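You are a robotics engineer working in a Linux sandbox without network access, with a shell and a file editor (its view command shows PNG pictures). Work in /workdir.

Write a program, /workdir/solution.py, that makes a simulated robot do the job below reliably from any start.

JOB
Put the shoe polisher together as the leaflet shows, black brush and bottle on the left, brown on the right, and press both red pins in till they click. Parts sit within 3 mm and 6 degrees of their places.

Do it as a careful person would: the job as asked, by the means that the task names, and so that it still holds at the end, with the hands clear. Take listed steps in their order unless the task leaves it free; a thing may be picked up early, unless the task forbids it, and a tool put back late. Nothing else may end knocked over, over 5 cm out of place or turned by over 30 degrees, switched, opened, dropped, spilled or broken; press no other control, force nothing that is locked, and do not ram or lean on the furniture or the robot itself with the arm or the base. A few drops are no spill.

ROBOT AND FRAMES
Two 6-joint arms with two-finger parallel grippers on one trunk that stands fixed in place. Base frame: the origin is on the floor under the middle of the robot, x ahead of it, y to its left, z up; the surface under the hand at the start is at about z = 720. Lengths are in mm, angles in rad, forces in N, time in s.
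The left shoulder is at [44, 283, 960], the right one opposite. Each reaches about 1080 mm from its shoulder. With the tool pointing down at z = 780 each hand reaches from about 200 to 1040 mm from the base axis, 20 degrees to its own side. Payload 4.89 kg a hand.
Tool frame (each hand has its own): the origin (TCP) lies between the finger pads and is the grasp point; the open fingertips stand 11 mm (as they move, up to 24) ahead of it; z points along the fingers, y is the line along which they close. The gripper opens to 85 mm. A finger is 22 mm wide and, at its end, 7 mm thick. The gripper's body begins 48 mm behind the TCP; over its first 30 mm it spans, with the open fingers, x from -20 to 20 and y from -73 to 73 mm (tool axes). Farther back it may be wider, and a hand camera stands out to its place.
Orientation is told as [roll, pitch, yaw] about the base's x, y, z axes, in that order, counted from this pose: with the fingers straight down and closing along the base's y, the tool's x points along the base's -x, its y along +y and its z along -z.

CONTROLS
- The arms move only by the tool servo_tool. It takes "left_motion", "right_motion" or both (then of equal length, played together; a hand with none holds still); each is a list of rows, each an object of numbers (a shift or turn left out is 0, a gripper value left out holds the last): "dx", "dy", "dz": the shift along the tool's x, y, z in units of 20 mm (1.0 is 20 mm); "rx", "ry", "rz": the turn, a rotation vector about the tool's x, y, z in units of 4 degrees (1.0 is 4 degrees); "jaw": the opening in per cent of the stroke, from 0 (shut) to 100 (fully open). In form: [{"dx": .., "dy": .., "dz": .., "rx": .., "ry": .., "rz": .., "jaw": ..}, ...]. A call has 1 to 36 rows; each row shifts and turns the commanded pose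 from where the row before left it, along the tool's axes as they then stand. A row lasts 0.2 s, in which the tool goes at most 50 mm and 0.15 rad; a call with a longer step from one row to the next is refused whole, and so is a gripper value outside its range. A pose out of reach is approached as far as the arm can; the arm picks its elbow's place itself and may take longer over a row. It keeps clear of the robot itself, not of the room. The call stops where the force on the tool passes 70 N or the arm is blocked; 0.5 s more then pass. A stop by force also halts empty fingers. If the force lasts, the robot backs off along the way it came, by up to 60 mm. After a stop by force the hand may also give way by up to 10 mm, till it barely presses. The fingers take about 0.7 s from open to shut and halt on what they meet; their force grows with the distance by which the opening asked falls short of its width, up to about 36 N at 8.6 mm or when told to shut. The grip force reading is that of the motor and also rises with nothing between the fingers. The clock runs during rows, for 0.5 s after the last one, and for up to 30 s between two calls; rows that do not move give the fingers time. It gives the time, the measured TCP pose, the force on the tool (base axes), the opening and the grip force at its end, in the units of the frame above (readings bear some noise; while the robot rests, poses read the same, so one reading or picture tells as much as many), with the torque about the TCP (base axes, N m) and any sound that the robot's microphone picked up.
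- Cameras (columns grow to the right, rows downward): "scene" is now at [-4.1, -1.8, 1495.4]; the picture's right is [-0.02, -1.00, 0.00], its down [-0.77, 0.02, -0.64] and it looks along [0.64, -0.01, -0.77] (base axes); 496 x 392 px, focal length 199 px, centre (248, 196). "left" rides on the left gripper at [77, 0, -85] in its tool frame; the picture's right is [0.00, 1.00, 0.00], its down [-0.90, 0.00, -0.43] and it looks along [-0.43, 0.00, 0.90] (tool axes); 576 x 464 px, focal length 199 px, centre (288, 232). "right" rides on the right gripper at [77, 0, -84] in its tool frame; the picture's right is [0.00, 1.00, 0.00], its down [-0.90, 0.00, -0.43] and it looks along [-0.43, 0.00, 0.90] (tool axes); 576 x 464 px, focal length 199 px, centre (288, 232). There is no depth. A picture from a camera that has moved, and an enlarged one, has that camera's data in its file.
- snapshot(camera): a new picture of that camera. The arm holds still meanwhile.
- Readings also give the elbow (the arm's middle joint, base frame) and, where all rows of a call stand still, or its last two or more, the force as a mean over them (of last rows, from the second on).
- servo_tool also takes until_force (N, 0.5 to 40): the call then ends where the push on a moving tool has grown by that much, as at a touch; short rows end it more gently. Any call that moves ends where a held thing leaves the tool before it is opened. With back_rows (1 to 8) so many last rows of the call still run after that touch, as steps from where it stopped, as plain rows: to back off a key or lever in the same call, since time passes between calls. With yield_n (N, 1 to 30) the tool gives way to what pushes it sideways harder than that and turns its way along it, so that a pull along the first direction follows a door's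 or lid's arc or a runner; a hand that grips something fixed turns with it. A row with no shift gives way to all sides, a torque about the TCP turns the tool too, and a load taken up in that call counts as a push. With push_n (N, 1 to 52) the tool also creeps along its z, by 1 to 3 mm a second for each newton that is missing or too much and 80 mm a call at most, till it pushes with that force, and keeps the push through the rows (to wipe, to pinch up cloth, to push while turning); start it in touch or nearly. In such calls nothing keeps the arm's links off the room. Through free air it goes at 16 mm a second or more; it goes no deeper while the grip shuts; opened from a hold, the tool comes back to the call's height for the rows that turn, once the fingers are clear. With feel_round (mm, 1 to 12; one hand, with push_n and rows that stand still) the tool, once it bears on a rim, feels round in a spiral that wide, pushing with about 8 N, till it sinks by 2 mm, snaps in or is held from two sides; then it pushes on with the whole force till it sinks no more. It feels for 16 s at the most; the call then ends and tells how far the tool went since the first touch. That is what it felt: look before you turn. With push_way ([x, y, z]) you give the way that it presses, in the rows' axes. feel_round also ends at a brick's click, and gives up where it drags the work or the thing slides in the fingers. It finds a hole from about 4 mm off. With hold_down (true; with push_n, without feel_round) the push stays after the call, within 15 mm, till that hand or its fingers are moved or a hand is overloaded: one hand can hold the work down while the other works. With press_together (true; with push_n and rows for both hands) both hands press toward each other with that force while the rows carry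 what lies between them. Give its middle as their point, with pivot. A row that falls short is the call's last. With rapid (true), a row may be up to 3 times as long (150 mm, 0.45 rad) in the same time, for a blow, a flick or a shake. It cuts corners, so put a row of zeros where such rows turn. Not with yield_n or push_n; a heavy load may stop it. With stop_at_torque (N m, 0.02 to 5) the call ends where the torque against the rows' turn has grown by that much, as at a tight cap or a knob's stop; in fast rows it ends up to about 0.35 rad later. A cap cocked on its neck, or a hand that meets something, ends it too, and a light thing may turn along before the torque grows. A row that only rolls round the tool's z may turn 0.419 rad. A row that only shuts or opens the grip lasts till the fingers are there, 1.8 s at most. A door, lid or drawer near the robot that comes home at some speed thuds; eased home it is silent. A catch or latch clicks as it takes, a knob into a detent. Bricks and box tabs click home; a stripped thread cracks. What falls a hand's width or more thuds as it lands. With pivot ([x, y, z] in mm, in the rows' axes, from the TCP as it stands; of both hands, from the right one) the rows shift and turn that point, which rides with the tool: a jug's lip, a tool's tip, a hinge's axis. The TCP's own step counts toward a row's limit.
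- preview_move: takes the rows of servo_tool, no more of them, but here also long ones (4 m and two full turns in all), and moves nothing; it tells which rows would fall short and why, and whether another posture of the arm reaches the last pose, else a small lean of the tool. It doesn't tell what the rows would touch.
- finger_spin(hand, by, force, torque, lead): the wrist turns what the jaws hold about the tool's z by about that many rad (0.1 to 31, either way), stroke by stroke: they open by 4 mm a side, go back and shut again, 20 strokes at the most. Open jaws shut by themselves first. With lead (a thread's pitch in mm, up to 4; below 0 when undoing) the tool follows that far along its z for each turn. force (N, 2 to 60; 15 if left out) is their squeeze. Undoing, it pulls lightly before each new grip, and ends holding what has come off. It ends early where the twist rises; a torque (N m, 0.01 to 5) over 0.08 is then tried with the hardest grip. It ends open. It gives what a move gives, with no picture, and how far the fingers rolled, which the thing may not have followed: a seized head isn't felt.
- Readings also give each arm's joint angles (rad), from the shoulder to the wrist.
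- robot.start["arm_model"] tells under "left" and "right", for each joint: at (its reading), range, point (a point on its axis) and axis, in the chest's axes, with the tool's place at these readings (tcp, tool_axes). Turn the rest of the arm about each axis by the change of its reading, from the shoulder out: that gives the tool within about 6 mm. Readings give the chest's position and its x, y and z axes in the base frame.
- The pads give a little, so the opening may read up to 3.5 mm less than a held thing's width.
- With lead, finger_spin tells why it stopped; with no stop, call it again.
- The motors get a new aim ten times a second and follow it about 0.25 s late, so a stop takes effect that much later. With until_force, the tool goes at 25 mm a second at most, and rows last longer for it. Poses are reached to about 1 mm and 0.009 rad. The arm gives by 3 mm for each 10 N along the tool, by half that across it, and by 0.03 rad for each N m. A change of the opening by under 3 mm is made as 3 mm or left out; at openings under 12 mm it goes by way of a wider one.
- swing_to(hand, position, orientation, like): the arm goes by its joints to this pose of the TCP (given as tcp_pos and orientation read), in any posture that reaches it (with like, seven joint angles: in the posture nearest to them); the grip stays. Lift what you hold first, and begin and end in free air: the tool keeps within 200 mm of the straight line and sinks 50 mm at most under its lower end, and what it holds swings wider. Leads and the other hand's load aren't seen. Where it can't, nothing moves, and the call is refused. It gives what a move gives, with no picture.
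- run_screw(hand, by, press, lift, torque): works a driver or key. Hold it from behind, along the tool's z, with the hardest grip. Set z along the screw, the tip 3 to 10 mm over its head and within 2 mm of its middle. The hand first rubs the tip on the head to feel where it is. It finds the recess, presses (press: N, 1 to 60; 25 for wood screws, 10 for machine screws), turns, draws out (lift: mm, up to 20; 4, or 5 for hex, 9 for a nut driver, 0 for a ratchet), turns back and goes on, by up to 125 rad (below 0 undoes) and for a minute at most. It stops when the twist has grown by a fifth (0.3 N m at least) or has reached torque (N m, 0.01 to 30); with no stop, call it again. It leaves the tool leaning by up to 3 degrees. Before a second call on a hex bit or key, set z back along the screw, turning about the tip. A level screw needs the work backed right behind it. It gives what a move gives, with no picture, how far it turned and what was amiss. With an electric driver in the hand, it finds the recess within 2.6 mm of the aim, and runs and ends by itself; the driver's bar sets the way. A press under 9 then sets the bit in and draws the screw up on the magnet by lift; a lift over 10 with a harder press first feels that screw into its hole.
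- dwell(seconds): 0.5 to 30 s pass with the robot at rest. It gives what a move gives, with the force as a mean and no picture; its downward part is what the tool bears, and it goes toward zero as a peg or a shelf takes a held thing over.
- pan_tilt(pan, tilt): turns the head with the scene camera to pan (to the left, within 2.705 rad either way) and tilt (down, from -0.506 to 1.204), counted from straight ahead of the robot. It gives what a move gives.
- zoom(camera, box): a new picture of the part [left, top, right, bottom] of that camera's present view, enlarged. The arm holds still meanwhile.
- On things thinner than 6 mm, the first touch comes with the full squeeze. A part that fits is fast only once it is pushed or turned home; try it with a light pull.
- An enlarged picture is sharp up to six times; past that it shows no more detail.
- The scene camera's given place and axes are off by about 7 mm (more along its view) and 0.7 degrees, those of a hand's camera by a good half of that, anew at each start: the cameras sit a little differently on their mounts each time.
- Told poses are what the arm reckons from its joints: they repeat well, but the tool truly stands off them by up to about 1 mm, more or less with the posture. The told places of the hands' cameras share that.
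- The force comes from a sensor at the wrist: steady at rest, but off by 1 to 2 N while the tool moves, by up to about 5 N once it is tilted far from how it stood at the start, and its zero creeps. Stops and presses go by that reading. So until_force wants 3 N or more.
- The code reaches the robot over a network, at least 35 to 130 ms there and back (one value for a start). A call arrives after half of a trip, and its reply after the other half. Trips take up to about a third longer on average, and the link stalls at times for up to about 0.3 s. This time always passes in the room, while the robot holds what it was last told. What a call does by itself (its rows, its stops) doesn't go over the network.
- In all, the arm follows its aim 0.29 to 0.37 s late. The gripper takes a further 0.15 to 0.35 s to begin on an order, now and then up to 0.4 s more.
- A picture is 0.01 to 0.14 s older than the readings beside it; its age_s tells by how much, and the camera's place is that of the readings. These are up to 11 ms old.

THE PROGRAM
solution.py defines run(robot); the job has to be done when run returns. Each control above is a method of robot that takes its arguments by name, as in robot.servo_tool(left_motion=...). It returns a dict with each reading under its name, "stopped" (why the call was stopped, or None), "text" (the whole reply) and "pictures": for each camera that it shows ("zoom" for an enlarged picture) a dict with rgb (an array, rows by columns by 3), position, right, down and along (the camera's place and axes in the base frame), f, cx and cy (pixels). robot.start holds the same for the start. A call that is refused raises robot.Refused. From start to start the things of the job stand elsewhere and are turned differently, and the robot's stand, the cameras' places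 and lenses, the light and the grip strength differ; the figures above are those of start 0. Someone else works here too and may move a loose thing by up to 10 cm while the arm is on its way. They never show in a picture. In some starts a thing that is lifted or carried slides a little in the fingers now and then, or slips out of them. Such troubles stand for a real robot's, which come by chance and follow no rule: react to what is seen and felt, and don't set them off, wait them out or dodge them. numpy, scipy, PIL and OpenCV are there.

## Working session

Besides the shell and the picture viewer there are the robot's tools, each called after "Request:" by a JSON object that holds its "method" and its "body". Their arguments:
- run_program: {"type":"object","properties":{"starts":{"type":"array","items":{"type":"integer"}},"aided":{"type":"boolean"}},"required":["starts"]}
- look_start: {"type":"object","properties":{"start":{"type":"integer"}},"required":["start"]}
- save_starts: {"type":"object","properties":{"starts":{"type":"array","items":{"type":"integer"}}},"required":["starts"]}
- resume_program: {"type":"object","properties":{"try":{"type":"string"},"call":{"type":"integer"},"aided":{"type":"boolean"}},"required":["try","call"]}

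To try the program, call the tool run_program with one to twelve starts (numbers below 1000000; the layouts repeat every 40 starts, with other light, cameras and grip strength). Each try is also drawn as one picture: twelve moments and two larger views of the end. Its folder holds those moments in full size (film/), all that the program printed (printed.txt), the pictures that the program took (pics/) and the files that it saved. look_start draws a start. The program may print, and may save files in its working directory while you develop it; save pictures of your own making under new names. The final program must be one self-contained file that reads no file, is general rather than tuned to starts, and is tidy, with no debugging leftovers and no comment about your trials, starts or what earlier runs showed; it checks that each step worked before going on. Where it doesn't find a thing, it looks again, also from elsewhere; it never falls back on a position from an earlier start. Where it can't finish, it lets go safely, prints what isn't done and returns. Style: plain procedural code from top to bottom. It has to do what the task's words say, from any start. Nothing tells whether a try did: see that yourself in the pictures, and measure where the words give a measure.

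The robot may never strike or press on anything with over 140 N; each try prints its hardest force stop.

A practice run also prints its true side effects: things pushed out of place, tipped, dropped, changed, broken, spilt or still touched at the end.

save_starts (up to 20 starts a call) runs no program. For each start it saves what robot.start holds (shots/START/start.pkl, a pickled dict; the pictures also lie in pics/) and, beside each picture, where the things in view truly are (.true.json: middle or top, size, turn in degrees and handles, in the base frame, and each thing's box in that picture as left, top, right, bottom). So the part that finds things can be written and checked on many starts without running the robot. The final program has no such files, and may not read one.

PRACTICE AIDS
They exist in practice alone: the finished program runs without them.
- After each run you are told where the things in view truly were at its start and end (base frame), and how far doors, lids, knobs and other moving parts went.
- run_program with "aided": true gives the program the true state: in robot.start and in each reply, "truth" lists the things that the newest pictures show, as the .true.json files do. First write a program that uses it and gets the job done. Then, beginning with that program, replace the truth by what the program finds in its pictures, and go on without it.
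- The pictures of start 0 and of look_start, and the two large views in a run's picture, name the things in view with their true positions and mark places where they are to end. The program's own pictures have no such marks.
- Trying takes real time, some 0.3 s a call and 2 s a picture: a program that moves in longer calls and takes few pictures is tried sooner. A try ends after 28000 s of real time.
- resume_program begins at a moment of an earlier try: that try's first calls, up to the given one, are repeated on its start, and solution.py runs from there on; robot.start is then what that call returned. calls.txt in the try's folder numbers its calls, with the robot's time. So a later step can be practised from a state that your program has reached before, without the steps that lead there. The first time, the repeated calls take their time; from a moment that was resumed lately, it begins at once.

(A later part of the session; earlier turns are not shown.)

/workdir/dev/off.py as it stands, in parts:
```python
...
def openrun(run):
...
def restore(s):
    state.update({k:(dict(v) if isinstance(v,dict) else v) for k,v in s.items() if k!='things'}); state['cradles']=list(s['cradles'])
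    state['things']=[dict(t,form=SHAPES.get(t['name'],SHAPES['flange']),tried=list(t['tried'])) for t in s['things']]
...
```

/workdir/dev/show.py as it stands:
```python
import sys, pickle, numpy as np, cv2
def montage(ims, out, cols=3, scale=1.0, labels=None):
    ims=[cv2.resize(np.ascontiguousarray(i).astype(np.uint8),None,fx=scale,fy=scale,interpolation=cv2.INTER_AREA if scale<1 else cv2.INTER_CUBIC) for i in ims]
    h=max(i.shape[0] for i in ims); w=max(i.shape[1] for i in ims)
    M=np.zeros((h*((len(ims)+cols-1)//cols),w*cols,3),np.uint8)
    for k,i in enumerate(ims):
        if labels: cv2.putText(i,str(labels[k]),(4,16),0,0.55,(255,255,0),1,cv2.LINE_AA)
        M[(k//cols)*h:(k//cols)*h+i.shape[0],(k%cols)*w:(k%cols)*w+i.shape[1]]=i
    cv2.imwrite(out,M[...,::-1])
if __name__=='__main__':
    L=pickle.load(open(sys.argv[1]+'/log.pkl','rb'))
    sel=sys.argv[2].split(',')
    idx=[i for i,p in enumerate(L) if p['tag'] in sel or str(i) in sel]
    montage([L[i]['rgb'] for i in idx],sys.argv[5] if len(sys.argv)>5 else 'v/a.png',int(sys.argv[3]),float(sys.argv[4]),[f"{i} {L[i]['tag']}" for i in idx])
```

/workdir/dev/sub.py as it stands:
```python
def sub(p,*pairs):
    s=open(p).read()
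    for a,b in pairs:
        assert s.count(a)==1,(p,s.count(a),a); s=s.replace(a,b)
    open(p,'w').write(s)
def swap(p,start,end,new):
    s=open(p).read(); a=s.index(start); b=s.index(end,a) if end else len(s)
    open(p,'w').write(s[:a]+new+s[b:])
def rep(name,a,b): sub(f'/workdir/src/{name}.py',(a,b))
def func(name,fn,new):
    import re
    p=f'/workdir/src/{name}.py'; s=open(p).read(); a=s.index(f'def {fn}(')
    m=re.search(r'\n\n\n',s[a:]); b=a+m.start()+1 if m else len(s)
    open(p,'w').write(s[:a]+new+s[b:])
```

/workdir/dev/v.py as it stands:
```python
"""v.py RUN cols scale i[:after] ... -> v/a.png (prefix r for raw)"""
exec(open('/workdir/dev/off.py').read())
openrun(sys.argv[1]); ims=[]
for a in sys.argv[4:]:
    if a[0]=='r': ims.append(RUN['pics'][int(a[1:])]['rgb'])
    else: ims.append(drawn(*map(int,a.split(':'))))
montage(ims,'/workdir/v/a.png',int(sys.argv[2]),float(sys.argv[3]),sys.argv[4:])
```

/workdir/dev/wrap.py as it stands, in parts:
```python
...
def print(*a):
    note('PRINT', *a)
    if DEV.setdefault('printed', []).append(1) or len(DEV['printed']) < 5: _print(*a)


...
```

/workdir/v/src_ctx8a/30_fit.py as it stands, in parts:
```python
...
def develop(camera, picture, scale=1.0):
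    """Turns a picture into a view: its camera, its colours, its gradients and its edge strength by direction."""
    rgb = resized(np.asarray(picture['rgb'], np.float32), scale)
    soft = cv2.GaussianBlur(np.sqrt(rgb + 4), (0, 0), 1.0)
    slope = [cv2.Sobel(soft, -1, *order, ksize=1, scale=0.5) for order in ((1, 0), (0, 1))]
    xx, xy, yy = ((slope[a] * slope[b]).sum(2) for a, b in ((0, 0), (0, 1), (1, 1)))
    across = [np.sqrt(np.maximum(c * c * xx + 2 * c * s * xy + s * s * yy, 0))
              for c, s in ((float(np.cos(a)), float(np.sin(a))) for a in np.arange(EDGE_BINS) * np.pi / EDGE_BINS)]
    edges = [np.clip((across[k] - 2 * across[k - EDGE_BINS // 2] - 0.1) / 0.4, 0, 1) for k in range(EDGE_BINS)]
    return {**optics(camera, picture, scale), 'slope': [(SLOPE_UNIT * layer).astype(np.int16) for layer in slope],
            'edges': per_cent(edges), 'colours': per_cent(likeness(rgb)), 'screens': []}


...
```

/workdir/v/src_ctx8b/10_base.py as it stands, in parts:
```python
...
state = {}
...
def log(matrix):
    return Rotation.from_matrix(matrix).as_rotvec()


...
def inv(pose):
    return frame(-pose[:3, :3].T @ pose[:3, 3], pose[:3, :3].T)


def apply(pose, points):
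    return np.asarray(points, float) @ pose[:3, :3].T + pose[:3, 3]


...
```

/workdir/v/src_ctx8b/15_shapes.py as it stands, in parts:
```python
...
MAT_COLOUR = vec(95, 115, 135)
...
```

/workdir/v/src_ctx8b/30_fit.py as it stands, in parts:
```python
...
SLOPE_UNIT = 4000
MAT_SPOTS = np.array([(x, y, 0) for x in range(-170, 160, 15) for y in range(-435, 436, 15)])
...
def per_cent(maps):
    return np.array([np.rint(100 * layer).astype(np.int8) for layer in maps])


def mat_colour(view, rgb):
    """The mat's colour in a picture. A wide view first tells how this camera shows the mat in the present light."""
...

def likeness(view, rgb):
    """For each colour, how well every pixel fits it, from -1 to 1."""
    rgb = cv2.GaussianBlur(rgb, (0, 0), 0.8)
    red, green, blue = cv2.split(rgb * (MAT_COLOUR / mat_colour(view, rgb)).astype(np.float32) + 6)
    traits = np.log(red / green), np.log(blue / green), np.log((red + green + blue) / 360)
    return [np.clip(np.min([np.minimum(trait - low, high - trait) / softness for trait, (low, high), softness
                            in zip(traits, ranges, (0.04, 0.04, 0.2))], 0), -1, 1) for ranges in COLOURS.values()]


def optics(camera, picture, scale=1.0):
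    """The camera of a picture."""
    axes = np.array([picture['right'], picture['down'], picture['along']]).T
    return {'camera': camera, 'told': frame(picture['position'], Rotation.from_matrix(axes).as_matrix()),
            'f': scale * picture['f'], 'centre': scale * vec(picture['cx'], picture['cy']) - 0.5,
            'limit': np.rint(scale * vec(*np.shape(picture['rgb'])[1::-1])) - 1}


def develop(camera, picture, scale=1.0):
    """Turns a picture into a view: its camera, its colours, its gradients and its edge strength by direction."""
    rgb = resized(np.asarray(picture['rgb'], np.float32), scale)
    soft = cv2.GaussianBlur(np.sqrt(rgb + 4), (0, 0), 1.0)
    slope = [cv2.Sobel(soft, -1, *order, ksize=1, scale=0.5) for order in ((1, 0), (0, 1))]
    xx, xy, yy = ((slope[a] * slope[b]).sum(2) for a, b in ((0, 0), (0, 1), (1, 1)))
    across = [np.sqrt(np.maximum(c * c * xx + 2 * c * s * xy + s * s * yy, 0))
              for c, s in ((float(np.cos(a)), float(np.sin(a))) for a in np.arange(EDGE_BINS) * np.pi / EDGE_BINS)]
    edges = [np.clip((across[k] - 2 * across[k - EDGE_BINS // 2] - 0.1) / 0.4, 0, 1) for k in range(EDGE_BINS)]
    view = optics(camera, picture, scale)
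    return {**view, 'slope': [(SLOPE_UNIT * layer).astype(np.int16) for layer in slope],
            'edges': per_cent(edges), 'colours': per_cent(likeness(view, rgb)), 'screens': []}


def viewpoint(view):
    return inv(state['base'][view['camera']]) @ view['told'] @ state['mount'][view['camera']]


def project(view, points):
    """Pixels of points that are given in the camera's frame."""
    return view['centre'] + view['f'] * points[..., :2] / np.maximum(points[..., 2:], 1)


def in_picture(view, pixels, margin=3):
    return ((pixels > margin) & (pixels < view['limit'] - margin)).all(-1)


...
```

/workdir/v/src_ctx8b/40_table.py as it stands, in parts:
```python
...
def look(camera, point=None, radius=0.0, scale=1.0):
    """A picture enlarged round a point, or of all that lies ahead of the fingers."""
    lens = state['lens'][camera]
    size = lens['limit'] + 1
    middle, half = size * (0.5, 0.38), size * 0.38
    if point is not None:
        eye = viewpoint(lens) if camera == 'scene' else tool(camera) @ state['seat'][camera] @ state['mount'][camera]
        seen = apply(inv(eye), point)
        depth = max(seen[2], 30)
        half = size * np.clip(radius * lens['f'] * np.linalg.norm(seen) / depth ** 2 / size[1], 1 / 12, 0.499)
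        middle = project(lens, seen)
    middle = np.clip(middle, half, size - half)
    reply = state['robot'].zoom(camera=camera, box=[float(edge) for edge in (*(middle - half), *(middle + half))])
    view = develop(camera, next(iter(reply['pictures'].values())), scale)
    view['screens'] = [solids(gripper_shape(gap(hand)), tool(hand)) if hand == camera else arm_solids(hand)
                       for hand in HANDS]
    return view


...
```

```bash
cd /workdir && tail -n +331 src/60_job.py
```

```text
            return stands_home(thing, goal) or felt and aside < 4
    return False


# ---------------------------------------------------------------- making room

# The space in which parts are brought to the polisher.
LANES = solids([block((0, 0, 60), (75, 300, 60))])


def free_places(thing, ways):
    """Poses in which a thing could lie on the mat, clear of everything and of where picks failed, the best first."""
    form = thing['form']
    group = join(known(thing) + state['cradles'] + [LANES] + ways)
    pins = [pin['pose'][:2, 3] for pin in without(loose('pin'), thing)]
    found = []
    for x in range(-155, 160, 15):
        for y in range(-420, 421, 30):
            for yaw in range(0, {'bottle': 1, 'ring': 180}.get(form['kind'], 360), 45):
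                pose = frame((x, y, 0), turn(Z, yaw)) @ form['rests'][0]
                placed = apply(pose, form['hull'])
                if over(MAT, placed[placed[:, 2] < 4] * 1.02).all():
                    space = clearance(group, form['cloud'], pose, 45)
                    crowding = sum(max(200 - np.linalg.norm(pin - (x, y)), 0) / 10 for pin in pins)
                    cost = apart(thing['pose'], pose) / 40 + abs(x + 110) / 15 + crowding - space
                    if space > 6 and all(apart(pick, pose) > 90 for _, pick in thing['tried']):
                        found.append((cost, yaw, pose))
    return sorted(found, key=lambda entry: entry[0])


def own_step(thing, steps):
    return min((step for step in steps if step['name'] == thing['name']),
               key=lambda step: np.linalg.norm(step['pose'][:3, 3] - thing['pose'][:3, 3]))


def plan_later(thing, goal, steps, whole=True):
    """The plan for a thing, or only for its pick, as it will be once the steps before its own are done."""
    now, before = state['things'], [step for step in steps if step['number'] < goal['number']]
    gone = [min(loose(step['name']), default=None, key=lambda other: apart(other['pose'], step['pose']))
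            for step in before]
    state['things'] = without(now, thing.get('was'), *gone, *loose('guard'))
    state['things'] += [{'name': step['name'], 'form': SHAPES[step['name']], 'pose': step['final'],
                         'fitted': step['number']} for step in before]
    job = plan(thing, goal if whole else None)
    state['things'] = now
    return job


def set_aside(thing, goal, steps, keep_clear=None):
    """A plan to lay a thing on a free part of the mat, in a way from which it can be taken to its goal later.

    It is kept clear of the hand's way in the plan keep_clear.
    """
    if not plan(thing, None):
        return None
    tested, best = [], (np.inf, None)
    ways = [solids(gripper_shape(keep_clear['opening']), backed(keep_clear[end], length))
            for end in ('pick', 'put') for length in (0, 30, STAND_OFF)] if keep_clear else []
    for _, yaw, pose in free_places(thing, ways):
        if len(tested) > 40 or any(was == yaw and np.linalg.norm(pose - other) < 110 for was, other in tested):
            continue
        tested.append((yaw, pose))
        later = plan_later(dict(thing, pose=pose, was=thing), goal, steps)
        job = later and plan(thing, goal_at(shifted(pose, 4 * Z * (thing['name'] == 'pin')), -Z, 0, 5))
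        if job and job['cost'] + later['cost'] < best[0]:
            best = job['cost'] + later['cost'], job
        if best[0] < 3 + 0.15 * len(tested):
            break
    return best[1]


def shoves(thing):
    """Shifts along the table that give a thing more room, the best first."""
    form, pose, around = thing['form'], shifted(thing['pose'], 2.5 * Z), obstacles(thing)
    crowd = join(known(thing) + state['cradles'] + [LANES])
    snug, middle = load_room(form, [pose], around), MAT['pose'][:2, 3]
    bounds = np.maximum(abs(pose[:2, 3] - middle) + 1, MAT['half'][:2] - 20)
    found = []
    for angle, length in product(range(0, 360, 15), (15, 25, 40, 60)):
        path = [shifted(pose, turn(Z, angle) @ X * part) for part in np.linspace(5, length, 6)]
        if (abs(path[-1][:2, 3] - middle) < bounds).all() and load_room(form, path, around) > min(snug, 1.5) - 1:
            points = apply(path[-1], form['few skin'][:, :3])
            found.append((np.minimum(distance(crowd, points), 40).mean(), turn(Z, angle) @ X, length))
    return sorted(found, key=lambda entry: -entry[0]) if snug > -2.5 and not cradle(form, thing['pose']) else []


def shove(thing):
    """Pushes a thing that can't be gripped along the table with the shut fingers; tells whether it tried."""
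    spot, hand = thing['pose'][:3, 3], nearer_hand(thing['pose'][:3, 3])
    body, around = solids(thing['form']['blocks'], thing['pose']), obstacles(thing)
    for (_, way, length), sign in product(shoves(thing), (1, -1)):
        axes = np.c_[sign * way, sign * np.cross(way, Z), -Z]
        start = frame((*spot[:2], ground(spot) + 3 + fingertip(0)), axes)
        while clearance(body, hand_cloud(0), start, 5) < 4:
            start = shifted(start, -2 * way)
        poses = [shifted(start, height * Z) for height in (60, 30, 12)]
        poses += [shifted(start, part * way) for part in np.linspace(0, length + 5, 6)]
        if room(hand, poses, 0, around) > 1.5:
            use(hand)
            if travel(hand, poses[0], opening=0) and not move(hand, start, step=4, until_force=5):
                move(hand, poses[-1], step=3, until_force=8)
                move(hand, shifted(state['aim'][hand], -3 * way))
            thing['pose'] = shifted(thing['pose'], way * max(way @ (tool(hand) - start)[:3, 3] - 2, 0))
            move(hand, shifted(state['aim'][hand], 60 * Z))
            look_again(thing)
            return True
    return False


def loosen(things, goal, by_force):
    """With no plan for any of the things, measures anew what lies round them and their goal, or shoves one of these."""
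    spots = [goal['pose']] + [thing['pose'] for thing in things]
    near = [other for other in loose(*PARTS) if min(apart(other['pose'], spot) for spot in spots) < 130]
    near.sort(key=lambda other: min(apart(other['pose'], spot) for spot in spots))
    if not by_force or not any(shove(other) for other in blocked(things[0], goal) + near):
        for other in near:
            look_again(other)


def second_opinion(name):
    """Searches the table for the real parts, in case those that can't be taken are only look-alikes."""
    things = loose(name)
    for thing in things:
        thing['name'] = 'look-alike'
    search(1)
    for thing in things:
        if missing(name):
            thing['name'] = name
        else:
            forget(thing)


def awkward(guard, steps):
    """Whether a guard lies against another part, or will be hard to take once the other parts are on."""
    parts = [solids(other['form']['blocks'], other['pose']) for other in without(loose(*PARTS), guard)]
    if parts and clearance(join(parts), guard['form']['cloud'], guard['pose'], 4) < 3:
        return True
    later = plan_later(guard, own_step(guard, steps), steps, whole=False)
    return not later or later['cost'] > 3.5


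def make_room(thing, goal, steps, cost):
    """A loose thing without which the plan for a part would cost clearly less, and a plan to set it aside."""
    near = blocked(thing, goal)
    near += sorted((other for other in without(loose(*PARTS), thing, *near) if other['form']['kind'] != 'ring' and
                    min(apart(other['pose'], thing['pose']), apart(other['pose'], goal['pose'])) < 220),
                   key=lambda other: apart(other['pose'], thing['pose']))
    for group in [[other] for other in near] + [near] * (len(near) > 1):
        freed = plan(thing, goal, group)
        if not freed or freed['cost'] > cost - 1:
            continue
        for other in group[::-1]:
            fewer = len(group) > 1 and plan(thing, goal, without(group, other))
            if fewer and fewer['cost'] < min(freed['cost'] + 1, cost - 1):
                group, freed = without(group, other), fewer
        for other in group:
            aside = set_aside(other, own_step(other, steps), steps, freed)
            if aside:
                return other, aside
    return None


def next_move(things, steps):
    """The thing to take next and its plan: one of `things` for its side of the next pair, or one that is in the way."""
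    pair, hard = [step for step in steps if step['pair'] == steps[0]['pair']], []
    for thing in sorted(things, key=lambda thing: apart(thing['pose'], own_step(thing, pair)['pose'])):
        job = plan(thing, own_step(thing, pair))
        if job and job['cost'] < 3.2:
            return thing, job
        hard.append((job['cost'] if job else np.inf, thing, job))
    hard.sort(key=lambda entry: entry[0])
    for cost, thing, job in hard:
        goal = own_step(thing, pair)
        clearing = make_room(thing, goal, steps, cost)
        if clearing or cost < 6:
            return clearing or (thing, job)
        aside = not blocked(thing, goal) and set_aside(thing, goal, steps)
        if aside:
            return thing, aside
    return hard[0][1:]


# ---------------------------------------------------------------- the job

def leaflet_steps():
    """The goals of the parts in the leaflet's order."""
    steps, reach = [], COLLAR
    for left, right in (('flange', 'flange'), ('black brush', 'brown brush'), ('spacer', 'spacer'), ('buff', 'buff'),
                        ('flange', 'flange')):
        thickness = SHAPES[left]['thickness']
        for name, side in ((left, 1), (right, -1)):
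            pose = frame((0, side * (reach + thickness / 2), SHAFT_HEIGHT), ALONG_Y)
            steps.append(goal_at(pose, -side * Y, SHAFT_END - reach, name=name, side=side))
        reach += thickness
    for side, flange in zip((1, -1), steps[-2:]):
        hole, off_flange = PIN_HOLE * (1, side, 1), turn(X, -3 * side)
        steps.append(goal_at(frame(hole, off_flange) @ frame(18 * Z), -off_flange @ Z, 10, 6, name='pin', side=side,
                             final=frame(hole + 8 * Z), flange=flange))
    for name, side in (('black bottle', 1), ('brown bottle', -1)):
        steps.append(goal_at(frame(WELL * (1, side, 1) + 19 * Z), -Z, 18, name=name, side=side))
    for side in (1, -1):
        tongue = SOCKET * (1, side, 1) - 17 * Z
        steps.append(goal_at(frame(tongue + GUARD_MIDDLE), -Z, 17, name='guard', side=side,
                             final=frame(tongue, turn(Y, -1.5)) @ frame(GUARD_MIDDLE)))
    return [dict(step, number=number, pair=(number + 1) // 2) for number, step in enumerate(steps, 1)]


def still_to_do(steps):
    """The steps whose part isn't home; a bottle or a guard that has left its place counts as loose again."""
    for thing in state['things']:
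        if thing['fitted'] and thing['form']['kind'] in ('bottle', 'guard'):
            thing['fitted'] *= stands_home(thing, steps[thing['fitted'] - 1])
    return [step for step in steps if not any(thing['fitted'] == step['number'] for thing in state['things'])]


def carry_out(thing, job):
    """Does a planned move and notes what came of it; tells whether the thing was left at the plan's goal."""
    job = transfer(thing, job)
    if job and 'number' in job['goal']:
        thing['fitted'] = job['goal']['number']
        if not secure(thing, job):
            thing['fitted'] = 0
        else:
            thing['pose'] = job['goal']['final']
    elif job and not seen_at_rest(job['hand'], thing):
        forget(thing)
    thing['mark'] = 0.0
    return bool(job)


def clear_a_guard(steps, wanted):
    """Sets aside one guard for which `wanted` holds and that hasn't been moved yet; tells whether it tried."""
    for guard in loose('guard'):
        if 'cleared' not in guard and wanted(guard):
            guard['cleared'], spot = True, guard['pose'][:3, 3] * (1, 1, 0)
            job = set_aside(guard, own_step(guard, steps), steps)
            if job:
                carry_out(guard, job)
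                if any(missing(name) for name in PARTS) and not missing('guard'):
                    state['lost at'] = spot
                    search(0)
                return True
    return False


def assemble(steps):
    """Works through the steps in their order, with a limited number of efforts for each."""
    efforts, searches, stuck = np.zeros(len(steps) + 1), 0, 0
    while True:
        keep_watch()
        todo = still_to_do(steps)
        if not todo or efforts[todo[0]['number']] >= 24:
            return
        efforts[todo[0]['number']] += 1
        things = loose(todo[0]['name'])
        if not any(missing(name) for name in PARTS):
            searches = 0
        elif searches < 4 or not things and searches < 8:
            searches += 1
            if searches < 3 or not clear_a_guard(todo, lambda guard: guard['pose'][2, 2] < 0.95):
                search(searches % 4 - 1)
            continue
        if not things:
            return
        if len(todo) == len(steps) and clear_a_guard(todo, lambda guard: awkward(guard, todo)):
            continue
        thing, job = next_move(things, todo)
        if not job:
            loosen(things, todo[0], stuck > 0)
        stuck = 0 if job and carry_out(thing, job) else stuck + 1
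        if stuck % 4 == 3:
            second_opinion(todo[0]['name'])
        elif stuck % 4 == 0 and stuck and job and any(thing is other for other in loose(*PARTS)):
            shove(thing)


def begin(robot):
    """Starts with the job's frame on the table under the hands, till the polisher is found."""
    start = robot.start
    cameras = HANDS + ('scene',)
    state.clear()
    state.update(robot=robot, reply=start, heard='', misses=0, carried=None, things=[], cradles=[],
                 base={camera: frame((700, 0, 729)) for camera in cameras},
                 mount={camera: np.eye(4) for camera in cameras}, mat={camera: MAT_COLOUR for camera in cameras},
                 lens={camera: optics(camera, start['pictures'][camera]) for camera in cameras})
    state['aim'] = {hand: tool(hand) for hand in HANDS}
    state['seat'] = {hand: inv(tool(hand)) @ viewpoint(state['lens'][hand]) for hand in HANDS}


def run(robot):
    begin(robot)
    steps = leaflet_steps()
    try:
        if find_polisher() and survey():
            assemble(steps)
        else:
            print('The polisher was not found.')
    except robot.Refused as refusal:
        print('The robot refused a call:', refusal)
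        if state['carried']:
            lay_down(*state['carried'])
    for hand in HANDS:
        park(hand)
    for step in still_to_do(steps):
        print(f"Not done: the {step['name']} on the {'left' if step['side'] > 0 else 'right'} is not fitted.")
```

```bash
cd /workdir && export OMP_NUM_THREADS=1 && cat > v/t1.py <<'E'
exec(open('/workdir/dev/off.py').read())
for run,idx in (('035_start93',(157,158,169,170,171)),('035_start168',(93,94,173,174)),('035_start139',(144,145,171,172)),('035_start99',(84,85,174,175))):
    openrun(run)
    print(run,{k:np.round(v) for k,v in RUN['end']['mat'].items()})
    last=None
    for i,p in enumerate(RUN['pics']):
        m=p['state']['mat']
        s={k:np.round(v).tolist() for k,v in m.items()}
        if s!=last and i>28: print('  ',i,p['hand'],s)
        last=s
    for i in idx:
        p=RUN['pics'][i]; restore(p['state']); rgb=cv2.GaussianBlur(np.asarray(p['rgb'],np.float32),(0,0),0.8)
        print('   pic',i,p['hand'],mat_colour(optics(p['hand'],p),rgb).round(), state['mat'][p['hand']].round())
E
timeout 500 python3 v/t1.py 2>&1 | cut -c1-170 | head -90; python3 dev/v.py 035_start93 3 0.8 157 158 169 170 171 172
```

```text
035_start93 {'left': array([122., 146., 172.], dtype=float32), 'right': array([118., 138., 154.], dtype=float32), 'scene': array([122., 132., 140.], dtype=float32)}
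   29 scene {'left': [109.0, 133.0, 155.0], 'right': [99.0, 122.0, 135.0], 'scene': [112.0, 125.0, 132.0]}
   30 scene {'left': [109.0, 133.0, 155.0], 'right': [99.0, 122.0, 135.0], 'scene': [112.0, 125.0, 134.0]}
   31 scene {'left': [109.0, 133.0, 155.0], 'right': [99.0, 122.0, 135.0], 'scene': [121.0, 130.0, 138.0]}
   38 scene {'left': [109.0, 133.0, 155.0], 'right': [99.0, 122.0, 135.0], 'scene': [112.0, 125.0, 132.0]}
   39 scene {'left': [109.0, 133.0, 155.0], 'right': [99.0, 122.0, 135.0], 'scene': [112.0, 126.0, 133.0]}
   40 scene {'left': [109.0, 133.0, 155.0], 'right': [99.0, 122.0, 135.0], 'scene': [120.0, 130.0, 138.0]}
   47 scene {'left': [109.0, 133.0, 155.0], 'right': [99.0, 122.0, 135.0], 'scene': [112.0, 125.0, 131.0]}
   48 scene {'left': [109.0, 133.0, 155.0], 'right': [99.0, 122.0, 135.0], 'scene': [112.0, 126.0, 133.0]}
   49 scene {'left': [109.0, 133.0, 155.0], 'right': [99.0, 122.0, 135.0], 'scene': [121.0, 131.0, 138.0]}
   56 scene {'left': [109.0, 133.0, 155.0], 'right': [99.0, 122.0, 135.0], 'scene': [112.0, 125.0, 132.0]}
   57 scene {'left': [109.0, 133.0, 155.0], 'right': [99.0, 122.0, 135.0], 'scene': [113.0, 126.0, 134.0]}
   58 scene {'left': [109.0, 133.0, 155.0], 'right': [99.0, 122.0, 135.0], 'scene': [121.0, 131.0, 139.0]}
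   65 scene {'left': [109.0, 133.0, 155.0], 'right': [99.0, 122.0, 135.0], 'scene': [113.0, 125.0, 132.0]}
   66 scene {'left': [109.0, 133.0, 155.0], 'right': [99.0, 122.0, 135.0], 'scene': [113.0, 126.0, 134.0]}
   67 scene {'left': [109.0, 133.0, 155.0], 'right': [99.0, 122.0, 135.0], 'scene': [121.0, 131.0, 139.0]}
   74 scene {'left': [109.0, 133.0, 155.0], 'right': [99.0, 122.0, 135.0], 'scene': [112.0, 125.0, 131.0]}
   75 scene {'left': [109.0, 133.0, 155.0], 'right': [99.0, 122.0, 135.0], 'scene': [113.0, 126.0, 134.0]}
   76 scene {'left': [109.0, 133.0, 155.0], 'right': [99.0, 122.0, 135.0], 'scene': [121.0, 131.0, 139.0]}
   83 scene {'left': [109.0, 133.0, 155.0], 'right': [99.0, 122.0, 135.0], 'scene': [112.0, 125.0, 132.0]}
   84 scene {'left': [109.0, 133.0, 155.0], 'right': [99.0, 122.0, 135.0], 'scene': [113.0, 126.0, 134.0]}
   85 scene {'left': [109.0, 133.0, 155.0], 'right': [99.0, 122.0, 135.0], 'scene': [121.0, 131.0, 139.0]}
   91 left {'left': [108.0, 140.0, 151.0], 'right': [99.0, 122.0, 135.0], 'scene': [121.0, 131.0, 139.0]}
   92 scene {'left': [108.0, 140.0, 151.0], 'right': [99.0, 122.0, 135.0], 'scene': [112.0, 125.0, 131.0]}
   93 scene {'left': [108.0, 140.0, 151.0], 'right': [99.0, 122.0, 135.0], 'scene': [113.0, 126.0, 134.0]}
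   94 scene {'left': [108.0, 140.0, 151.0], 'right': [99.0, 122.0, 135.0], 'scene': [121.0, 131.0, 139.0]}
   100 right {'left': [108.0, 140.0, 151.0], 'right': [99.0, 124.0, 134.0], 'scene': [121.0, 131.0, 139.0]}
   101 scene {'left': [108.0, 140.0, 151.0], 'right': [99.0, 124.0, 134.0], 'scene': [112.0, 125.0, 130.0]}
   102 scene {'left': [108.0, 140.0, 151.0], 'right': [99.0, 124.0, 134.0], 'scene': [113.0, 126.0, 134.0]}
   103 scene {'left': [108.0, 140.0, 151.0], 'right': [99.0, 124.0, 134.0], 'scene': [122.0, 132.0, 140.0]}
   110 scene {'left': [108.0, 140.0, 151.0], 'right': [99.0, 124.0, 134.0], 'scene': [111.0, 125.0, 130.0]}
   111 scene {'left': [108.0, 140.0, 151.0], 'right': [99.0, 124.0, 134.0], 'scene': [113.0, 126.0, 134.0]}
   112 scene {'left': [108.0, 140.0, 151.0], 'right': [99.0, 124.0, 134.0], 'scene': [123.0, 133.0, 141.0]}
   119 scene {'left': [108.0, 140.0, 151.0], 'right': [99.0, 124.0, 134.0], 'scene': [111.0, 125.0, 130.0]}
   120 scene {'left': [108.0, 140.0, 151.0], 'right': [99.0, 124.0, 134.0], 'scene': [113.0, 126.0, 134.0]}
   121 scene {'left': [108.0, 140.0, 151.0], 'right': [99.0, 124.0, 134.0], 'scene': [123.0, 132.0, 140.0]}
   130 scene {'left': [108.0, 140.0, 151.0], 'right': [99.0, 124.0, 134.0], 'scene': [111.0, 124.0, 130.0]}
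   131 scene {'left': [108.0, 140.0, 151.0], 'right': [99.0, 124.0, 134.0], 'scene': [113.0, 126.0, 134.0]}
   132 scene {'left': [108.0, 140.0, 151.0], 'right': [99.0, 124.0, 134.0], 'scene': [123.0, 133.0, 141.0]}
   137 scene {'left': [108.0, 140.0, 151.0], 'right': [99.0, 124.0, 134.0], 'scene': [111.0, 125.0, 130.0]}
   138 scene {'left': [108.0, 140.0, 151.0], 'right': [99.0, 124.0, 134.0], 'scene': [113.0, 126.0, 134.0]}
   139 scene {'left': [108.0, 140.0, 151.0], 'right': [99.0, 124.0, 134.0], 'scene': [123.0, 132.0, 140.0]}
   143 right {'left': [108.0, 140.0, 151.0], 'right': [99.0, 135.0, 107.0], 'scene': [123.0, 132.0, 140.0]}
   145 right {'left': [108.0, 140.0, 151.0], 'right': [129.0, 141.0, 120.0], 'scene': [123.0, 132.0, 140.0]}
   148 scene {'left': [108.0, 140.0, 151.0], 'right': [129.0, 141.0, 120.0], 'scene': [111.0, 125.0, 130.0]}
   149 scene {'left': [108.0, 140.0, 151.0], 'right': [129.0, 141.0, 120.0], 'scene': [113.0, 126.0, 134.0]}
   150 scene {'left': [108.0, 140.0, 151.0], 'right': [129.0, 141.0, 120.0], 'scene': [123.0, 133.0, 141.0]}
   153 right {'left': [108.0, 140.0, 151.0], 'right': [105.0, 130.0, 145.0], 'scene': [123.0, 133.0, 141.0]}
   154 left {'left': [102.0, 122.0, 111.0], 'right': [105.0, 130.0, 145.0], 'scene': [123.0, 133.0, 141.0]}
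   155 right {'left': [102.0, 122.0, 111.0], 'right': [100.0, 124.0, 133.0], 'scene': [123.0, 133.0, 141.0]}
   156 left {'left': [83.0, 121.0, 109.0], 'right': [100.0, 124.0, 133.0], 'scene': [123.0, 133.0, 141.0]}
   158 left {'left': [82.0, 150.0, 121.0], 'right': [100.0, 124.0, 133.0], 'scene': [123.0, 133.0, 141.0]}
   159 left {'left': [110.0, 135.0, 159.0], 'right': [100.0, 124.0, 133.0], 'scene': [123.0, 133.0, 141.0]}
   160 scene {'left': [110.0, 135.0, 159.0], 'right': [100.0, 124.0, 133.0], 'scene': [113.0, 125.0, 132.0]}
   161 scene {'left': [110.0, 135.0, 159.0], 'right': [100.0, 124.0, 133.0], 'scene': [113.0, 127.0, 135.0]}
   162 scene {'left': [110.0, 135.0, 159.0], 'right': [100.0, 124.0, 133.0], 'scene': [123.0, 133.0, 141.0]}
   166 right {'left': [110.0, 135.0, 159.0], 'right': [66.0, 95.0, 85.0], 'scene': [123.0, 133.0, 141.0]}
   168 right {'left': [110.0, 135.0, 159.0], 'right': [66.0, 95.0, 76.0], 'scene': [123.0, 133.0, 141.0]}
   170 right {'left': [110.0, 135.0, 159.0], 'right': [63.0, 117.0, 87.0], 'scene': [123.0, 133.0, 141.0]}
   172 scene {'left': [110.0, 135.0, 159.0], 'right': [63.0, 117.0, 87.0], 'scene': [113.0, 125.0, 133.0]}
   173 scene {'left': [110.0, 135.0, 159.0], 'right': [63.0, 117.0, 87.0], 'scene': [113.0, 126.0, 135.0]}
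   174 scene {'left': [110.0, 135.0, 159.0], 'right': [63.0, 117.0, 87.0], 'scene': [122.0, 132.0, 140.0]}
   175 right {'left': [110.0, 135.0, 159.0], 'right': [98.0, 122.0, 127.0], 'scene': [122.0, 132.0, 140.0]}
   176 right {'left': [110.0, 135.0, 159.0], 'right': [119.0, 139.0, 151.0], 'scene': [122.0, 132.0, 140.0]}
   177 right {'left': [110.0, 135.0, 159.0], 'right': [117.0, 138.0, 156.0], 'scene': [122.0, 132.0, 140.0]}
   178 scene {'left': [110.0, 135.0, 159.0], 'right': [117.0, 138.0, 156.0], 'scene': [113.0, 125.0, 133.0]}
   179 scene {'left': [110.0, 135.0, 159.0], 'right': [117.0, 138.0, 156.0], 'scene': [113.0, 127.0, 135.0]}
   180 scene {'left': [110.0, 135.0, 159.0], 'right': [117.0, 138.0, 156.0], 'scene': [122.0, 132.0, 140.0]}
   181 scene {'left': [110.0, 135.0, 159.0], 'right': [117.0, 138.0, 156.0], 'scene': [113.0, 125.0, 132.0]}
   182 scene {'left': [110.0, 135.0, 159.0], 'right': [117.0, 138.0, 156.0], 'scene': [113.0, 127.0, 135.0]}
   183 scene {'left': [110.0, 135.0, 159.0], 'right': [117.0, 138.0, 156.0], 'scene': [121.0, 132.0, 140.0]}
   184 left {'left': [114.0, 137.0, 162.0], 'right': [117.0, 138.0, 156.0], 'scene': [121.0, 132.0, 140.0]}
   185 left {'left': [112.0, 135.0, 160.0], 'right': [117.0, 138.0, 156.0], 'scene': [121.0, 132.0, 140.0]}
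   186 left {'left': [113.0, 137.0, 159.0], 'right': [117.0, 138.0, 156.0], 'scene': [121.0, 132.0, 140.0]}
   188 left {'left': [105.0, 128.0, 151.0], 'right': [117.0, 138.0, 156.0], 'scene': [121.0, 132.0, 140.0]}
   189 right {'left': [105.0, 128.0, 151.0], 'right': [102.0, 123.0, 138.0], 'scene': [121.0, 132.0, 140.0]}
   190 right {'left': [105.0, 128.0, 151.0], 'right': [117.0, 140.0, 156.0], 'scene': [121.0, 132.0, 140.0]}
   191 right {'left': [105.0, 128.0, 151.0], 'right': [116.0, 137.0, 151.0], 'scene': [121.0, 132.0, 140.0]}
   193 right {'left': [105.0, 128.0, 151.0], 'right': [121.0, 142.0, 159.0], 'scene': [121.0, 132.0, 140.0]}
   194 scene {'left': [105.0, 128.0, 151.0], 'right': [121.0, 142.0, 159.0], 'scene': [113.0, 125.0, 133.0]}
   195 scene {'left': [105.0, 128.0, 151.0], 'right': [121.0, 142.0, 159.0], 'scene': [113.0, 127.0, 135.0]}
   196 scene {'left': [105.0, 128.0, 151.0], 'right': [121.0, 142.0, 159.0], 'scene': [122.0, 132.0, 140.0]}
   197 scene {'left': [105.0, 128.0, 151.0], 'right': [121.0, 142.0, 159.0], 'scene': [113.0, 125.0, 133.0]}
   198 scene {'left': [105.0, 128.0, 151.0], 'right': [121.0, 142.0, 159.0], 'scene': [113.0, 127.0, 135.0]}
   199 scene {'left': [105.0, 128.0, 151.0], 'right': [121.0, 142.0, 159.0], 'scene': [122.0, 132.0, 140.0]}
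   204 left {'left': [108.0, 124.0, 133.0], 'right': [121.0, 142.0, 159.0], 'scene': [122.0, 132.0, 140.0]}
   206 left {'left': [100.0, 120.0, 137.0], 'right': [121.0, 142.0, 159.0], 'scene': [122.0, 132.0, 140.0]}
   207 scene {'left': [100.0, 120.0, 137.0], 'right': [121.0, 142.0, 159.0], 'scene': [113.0, 124.0, 132.0]}
   208 scene {'left': [100.0, 120.0, 137.0], 'right': [121.0, 142.0, 159.0], 'scene': [112.0, 125.0, 132.0]}
   209 scene {'left': [100.0, 120.0, 137.0], 'right': [121.0, 142.0, 159.0], 'scene': [122.0, 132.0, 140.0]}
```

View /workdir/v/a.png

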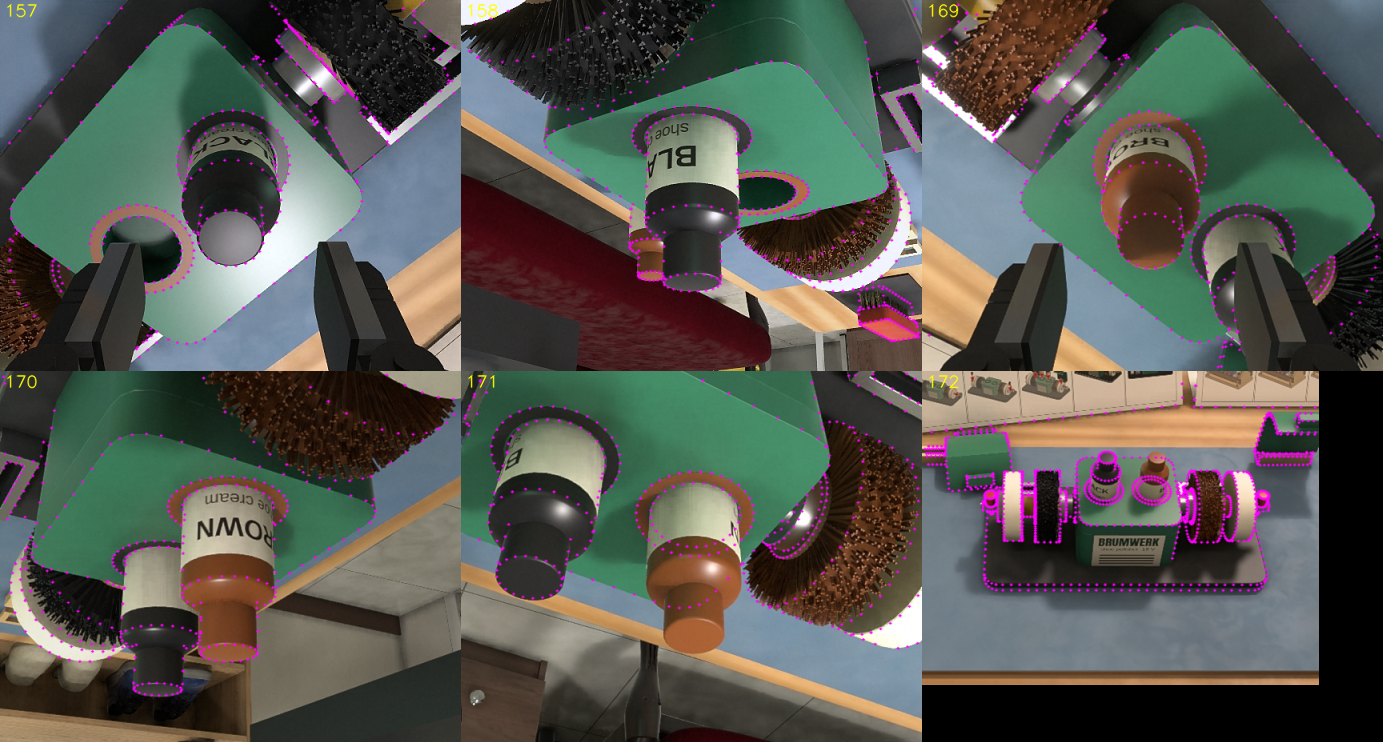

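```bash
cd /workdir && export OMP_NUM_THREADS=1 && cat > v/e.py <<'E'
exec(open('/workdir/dev/sub.py').read())
func('30_fit','mat_colour','''def learn_mat(camera, picture):
    """Notes from a wide view how a camera shows the mat in the present light."""
    view = optics(camera, picture)
    seen = apply(inv(viewpoint(view)), MAT_SPOTS)
    pixels = project(view, seen)
    columns, rows = pixels[in_picture(view, pixels) & (seen[:, 2] > 25)].T.astype(int)
    if len(rows) > len(MAT_SPOTS) / 4:
        shades = np.asarray(picture['rgb'], np.float32)[rows, columns]
        blueness = shades[:, 2] / (shades[:, 0] + 20)
        state['mat'][camera].append(np.median(shades[blueness >= np.median(blueness)], 0))


def mat_colour(camera, rgb):
    """The mat's colour in a picture, or its usual one where little of it shows."""
    usual = np.median(state['mat'][camera] or [MAT_COLOUR], 0)
    tint = np.log((rgb + 1) / usual)
    alike = (np.ptp(tint, axis=2) < 0.12) & (abs(tint[..., 1]) < 0.7)
    return np.median(rgb[alike], 0) if alike.mean() > 0.04 else usual
''')
rep('30_fit','def likeness(view, rgb):','def likeness(camera, rgb):')
rep('30_fit','mat_colour(view, rgb))','mat_colour(camera, rgb))')
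rep('30_fit','''    view = optics(camera, picture, scale)
    return {**view, 'slope': [(SLOPE_UNIT * layer).astype(np.int16) for layer in slope],
            'edges': per_cent(edges), 'colours': per_cent(likeness(view, rgb)), 'screens': []}''','''    return {**optics(camera, picture, scale), 'slope': [(SLOPE_UNIT * layer).astype(np.int16) for layer in slope],
            'edges': per_cent(edges), 'colours': per_cent(likeness(camera, rgb)), 'screens': []}''')
rep('40_table','''    view = develop(camera, next(iter(reply['pictures'].values())), scale)
''','''    picture = next(iter(reply['pictures'].values()))
    if point is None or camera == 'scene':
        learn_mat(camera, picture)
    view = develop(camera, picture, scale)
''')
rep('60_job',"mat={camera: MAT_COLOUR for camera in cameras}","mat={camera: [] for camera in cameras}")
E
python3 v/e.py; cat build.sh; ls dev; cat dev/wrap*.py 2>/dev/null | head -120; cat dev/t_sv.py
```

```text
#!/bin/bash
# ./build.sh [dev]
cd /workdir; cat src/*.py | sed -e :a -e '/^\n*$/{$d;N;ba' -e '}' > solution.py
[ "$1" = dev ] && cat dev/wrap.py >> solution.py
[ -n "$2" ] && cat "$2" >> solution.py
python3 -c "import ast;ast.parse(open('solution.py').read())"; wc -l solution.py
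b_collect.py
b_eval.py
brief.sh
cal.pkl
casts.py
dbg.py
end.py
lint.py
m_body.py
m_body2.py
m_grip.py
m_guard.py
m_parts.py
meas.py
mini.py
moves.py
odd.py
off.py
q.pkl
q2.pkl
resume.py
show.py
slips.py
sub.py
t_col.py
t_dbg.py
t_guard.py
t_held.py
t_mk.py
t_plan.py
t_survey.py
t_sv.py
t_world.py
tr.sh
v.py
world1.pkl
world12.pkl
world14.pkl
world15.pkl
world16.pkl
world18.pkl
world19.pkl
world3.pkl
world4.pkl
world6.pkl
world7.pkl
world8.pkl
wrap.py


# ======================= development wrapper (never part of the final program)
import pickle, sys, traceback, time as _time
LOG, TRACE = [], []
np.set_printoptions(suppress=True, precision=1, linewidth=200)
NAME = {'metal flange': 'flange', 'black brush wheel': 'black brush', 'brown brush wheel': 'brown brush', 'yellow spacer': 'spacer',
        'felt buff': 'buff', 'black cream bottle': 'black bottle', 'brown cream bottle': 'brown bottle',
        'green splash guard': 'guard', 'red locking pin': 'pin'}
DEV = {'truth': None, 'calls': 0}


def lean_of(pose):
    return degrees_between(pose[:3, 2], -Z)


def note(*a):
    TRACE.append(f"[{DEV['calls']:4d} {state['reply']['time_s']:6.1f}] " + ' '.join(str(x) for x in a))


def snapshot_state():
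    return {'base': {k: v.copy() for k, v in state['base'].items()}, 'mount': {k: v.copy() for k, v in state['mount'].items()},
            'seat': state.get('seat'), 'mat': dict(state['mat']), 'calls': DEV['calls'], 'M': DEV.get('M'),
            'lens': {k: {n: v[n] for n in ('camera', 'told', 'f', 'centre', 'limit')} for k, v in state['lens'].items()}, 'aim': dict(state.get('aim', {})), 'cradles': list(state['cradles']),
            'reply': {k: v for k, v in state['reply'].items() if k not in ('pictures', 'truth')},
            'misses': state['misses'], 'things': [{k: (list(v) if k == 'tried' else v) for k, v in t.items() if k != 'form'} for t in state['things']]}


class Spy:
    def __init__(self, robot):
        self._r = robot; self.start = robot.start; self.Refused = robot.Refused

    def __getattr__(self, name):
        f = getattr(self._r, name)
        def call(**kw):
            DEV['calls'] += 1
            r = f(**kw)
            if r.get('truth') and r.get('pictures'): DEV['truth'] = r['truth']
            if name == 'zoom': DEV['pic'] = next(iter(r['pictures'].values()))
            return r
        return call


def truth_near(thing, pose=None):
    pose = thing['pose'] if pose is None else pose
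    T = [t for t in DEV['truth'] or [] if NAME.get(t['name']) == thing['name']]
    if not T: return ''
    p = pose[:3, 3] if thing['name'] != 'pin' else apply(pose, -10 * Z)
    M = state['base']['left'][:3, 3].copy(); M[2] = 729
    if 'M' not in DEV:
        F = np.array([t['centre'] for t in DEV.get('first', []) if 'spacer' in t['name']])
        DEV['M'] = vec(F[:, 0].mean() + 15, F[:, 1].mean(), 729) if len(F) == 2 else M
    M = DEV['M']
    t = min(T, key=lambda t: np.linalg.norm(vec(*t['centre']) - M - p))
    return f"(truth-est {vec(*t['centre']) - M - p} tilt {t.get('tilt')})"


def wrap(name):
    def deco(g):
        f = globals()[name]
        globals()[name] = lambda *a, **k: g(f, *a, **k)
    return deco


def caller():
    return '<'.join([fr.name for fr in traceback.extract_stack() if fr.name not in ('_', '<lambda>', 'caller', 'run', 'call', '<module>', '<listcomp>', '<genexpr>', 'move', 'play')][::-1][:3])


@wrap('look')
def _(f, camera, *a, **k):
    view = f(camera, *a, **k)
    pic = dict(DEV['pic']); pic['rgb'] = cv2.imencode('.png', np.asarray(pic['rgb'], np.uint8))[1]
    with open('pics.bin', 'ab') as file: pic['at'] = file.tell(); pic['n'] = file.write(pic.pop('rgb').tobytes())
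    LOG.append({**pic, 'tag': caller(), 'hand': camera, 'truth': DEV['truth'], 'state': snapshot_state(), 'screens': view['screens'], 'scale': view['f'] / pic['f']})
    view['index'] = len(LOG) - 1
    if camera == 'scene' and len([t for t in DEV['truth'] or [] if 'spacer' in t['name']]) == 2: DEV.setdefault('first', DEV['truth'])
    note('look', len(LOG) - 1, camera, LOG[-1]['tag'])
    return view


@wrap('play')
def _(f, hand, poses, opening=None, **options):
    out = f(hand, poses, opening, **options); r = state['reply']
    extra = [l for l in r['text'].split('\n') if not l.startswith(('left', 'right', 'chest', 'head', 'time_s', 'The last', 'truth')) and l.strip()]
    note(' ', hand[0], caller(), len(poses), 'rows', '' if opening is None else f'jaw{opening:.0f}', ' '.join(f'{k[:5]}={v}' for k, v in options.items() if k != 'push_way'), 'p', tool(hand)[:3, 3], 'miss', poses and tool(hand)[:3, 3] - poses[-1][:3, 3],
         'F', r[hand + '_contact_force'], 'gap', gap(hand), ' | '.join(extra).replace('the force on the tool changed by as much as was asked; the commanded pose now lies on the row', 'F').replace("'s line, as far as the tool got", '')[:400])
    return out


@wrap('confirm')
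def _(f, thing, views, *a, **k):
    was = thing['pose']; out = f(thing, views, *a, **k)
    mark = 0 if not views else settle(thing['form'], thing['pose'], views, known(thing), (1, 1, 1, 1, 1, 1))[1]
    note('confirm', thing['name'], [v.get('index') for v in views], out, f'mark {mark:.2f}', thing['pose'][:3, 3], 'moved', thing['pose'][:3, 3] - was[:3, 3], 'axis', (thing['pose'][:3, 2] * 100).round(), truth_near(thing))
    return out


@wrap('measure_held')
def _(f, thing, job, *a, **k):
    was = job['held']; out = f(thing, job, *a, **k)
    note('held', thing['name'], 'change', job['held'][:3, 3] - was[:3, 3], np.degrees(log(job['held'][:3, :3] @ was[:3, :3].T)), truth_near(thing, tool(job['hand']) @ job['held']))
    return out


@wrap('keep_watch')
def _(f):
    PLANS.append(snapshot_state()); was = [(t, t['mark']) for t in state['things']]; f(); DEV['t'] = _time.process_time()
    note('watch', len(PLANS) - 1, ' '.join(f"{t['name'][:2]}{t['mark'] * 100:.0f}" for t in state['things'] if t['mark']))


@wrap('look_again')
def _(f, thing):
    note('NOTE look again', thing['name'], thing['pose'][:3, 3], f"{thing['mark']:.2f}", caller()); f(thing)


for _name in ('forget', 'push_ring', 'lay_down', 'search', 'secure', 'press_pin', 'shove', 'second_opinion'):
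    @wrap(_name)
    def _(f, *a, _name=_name):
        if _name in ('search', 'lay_down', 'second_opinion'): note('NOTE', _name, a[0] if _name == 'search' else '')
        out = f(*a)
"""t_sv.py RUN... : replays the first search offline."""
exec(open('/workdir/dev/off.py').read())
cv2.setNumThreads(1)
_seek=seek
def seek(form,*a):
    out=_seek(form,*a); MARKS.extend(out); return out
def survey_views():
    P=RUN['pics']; restore(RUN['plans'][0]); state['things']=[t for t in state['things'] if t['name']=='polisher']; state['cradles']=[]
    V=[]
    for i,p in enumerate(P[:60]):
        if p['tag'].startswith('tour<calibration_tour') and p['f']<300 and (i==0 or not P[i-1]['tag'].startswith('tour') or P[i-1]['f']>=300 or P[i-1]['hand']!=p['hand']):
            v=view_at(i); mask_own_hand(p['hand'],[v]); V.append(v)
        elif p['tag'].startswith(('head_views<survey','survey')): V.append(view_at(i))
    return V
if __name__=='__main__':
  for run in sys.argv[1:]:
    openrun(run); MARKS=[]; t=time.time(); V=survey_views(); add_missing(KIT,V)
    M=RUN['end']['M']; T=[t for v in V for t in RUN['pics'][v['index']]['truth'] or []]
    low={}; wrong=[]
    for th in state['things'][1:]:
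        m=[mk for p,mk in MARKS if p is th['pose']][0]; low[th['name']]=min(low.get(th['name'],1),m)
        if th['name'] in PARTS and M is not None:
            p=apply(th['pose'],-10*Z*(th['name']=='pin')); e=min([np.linalg.norm(vec(*t['centre'])-M-p) for t in T if NAME.get(t['name'])==th['name']],default=99)
            if e>5: wrong.append((th['name'],int(e)))
    print(run[2:].replace('_start',':'),len(V),' '.join(f"{n[:2]}{n[6:8].strip() if ' ' in n else ''}{100*low[n]:.0f}" for n in KIT if n in low),'MISSING' if any(missing(n) for n in PARTS) else '',{n:missing(n) for n in KIT if missing(n)} or '',wrong or '',flush=True)
```

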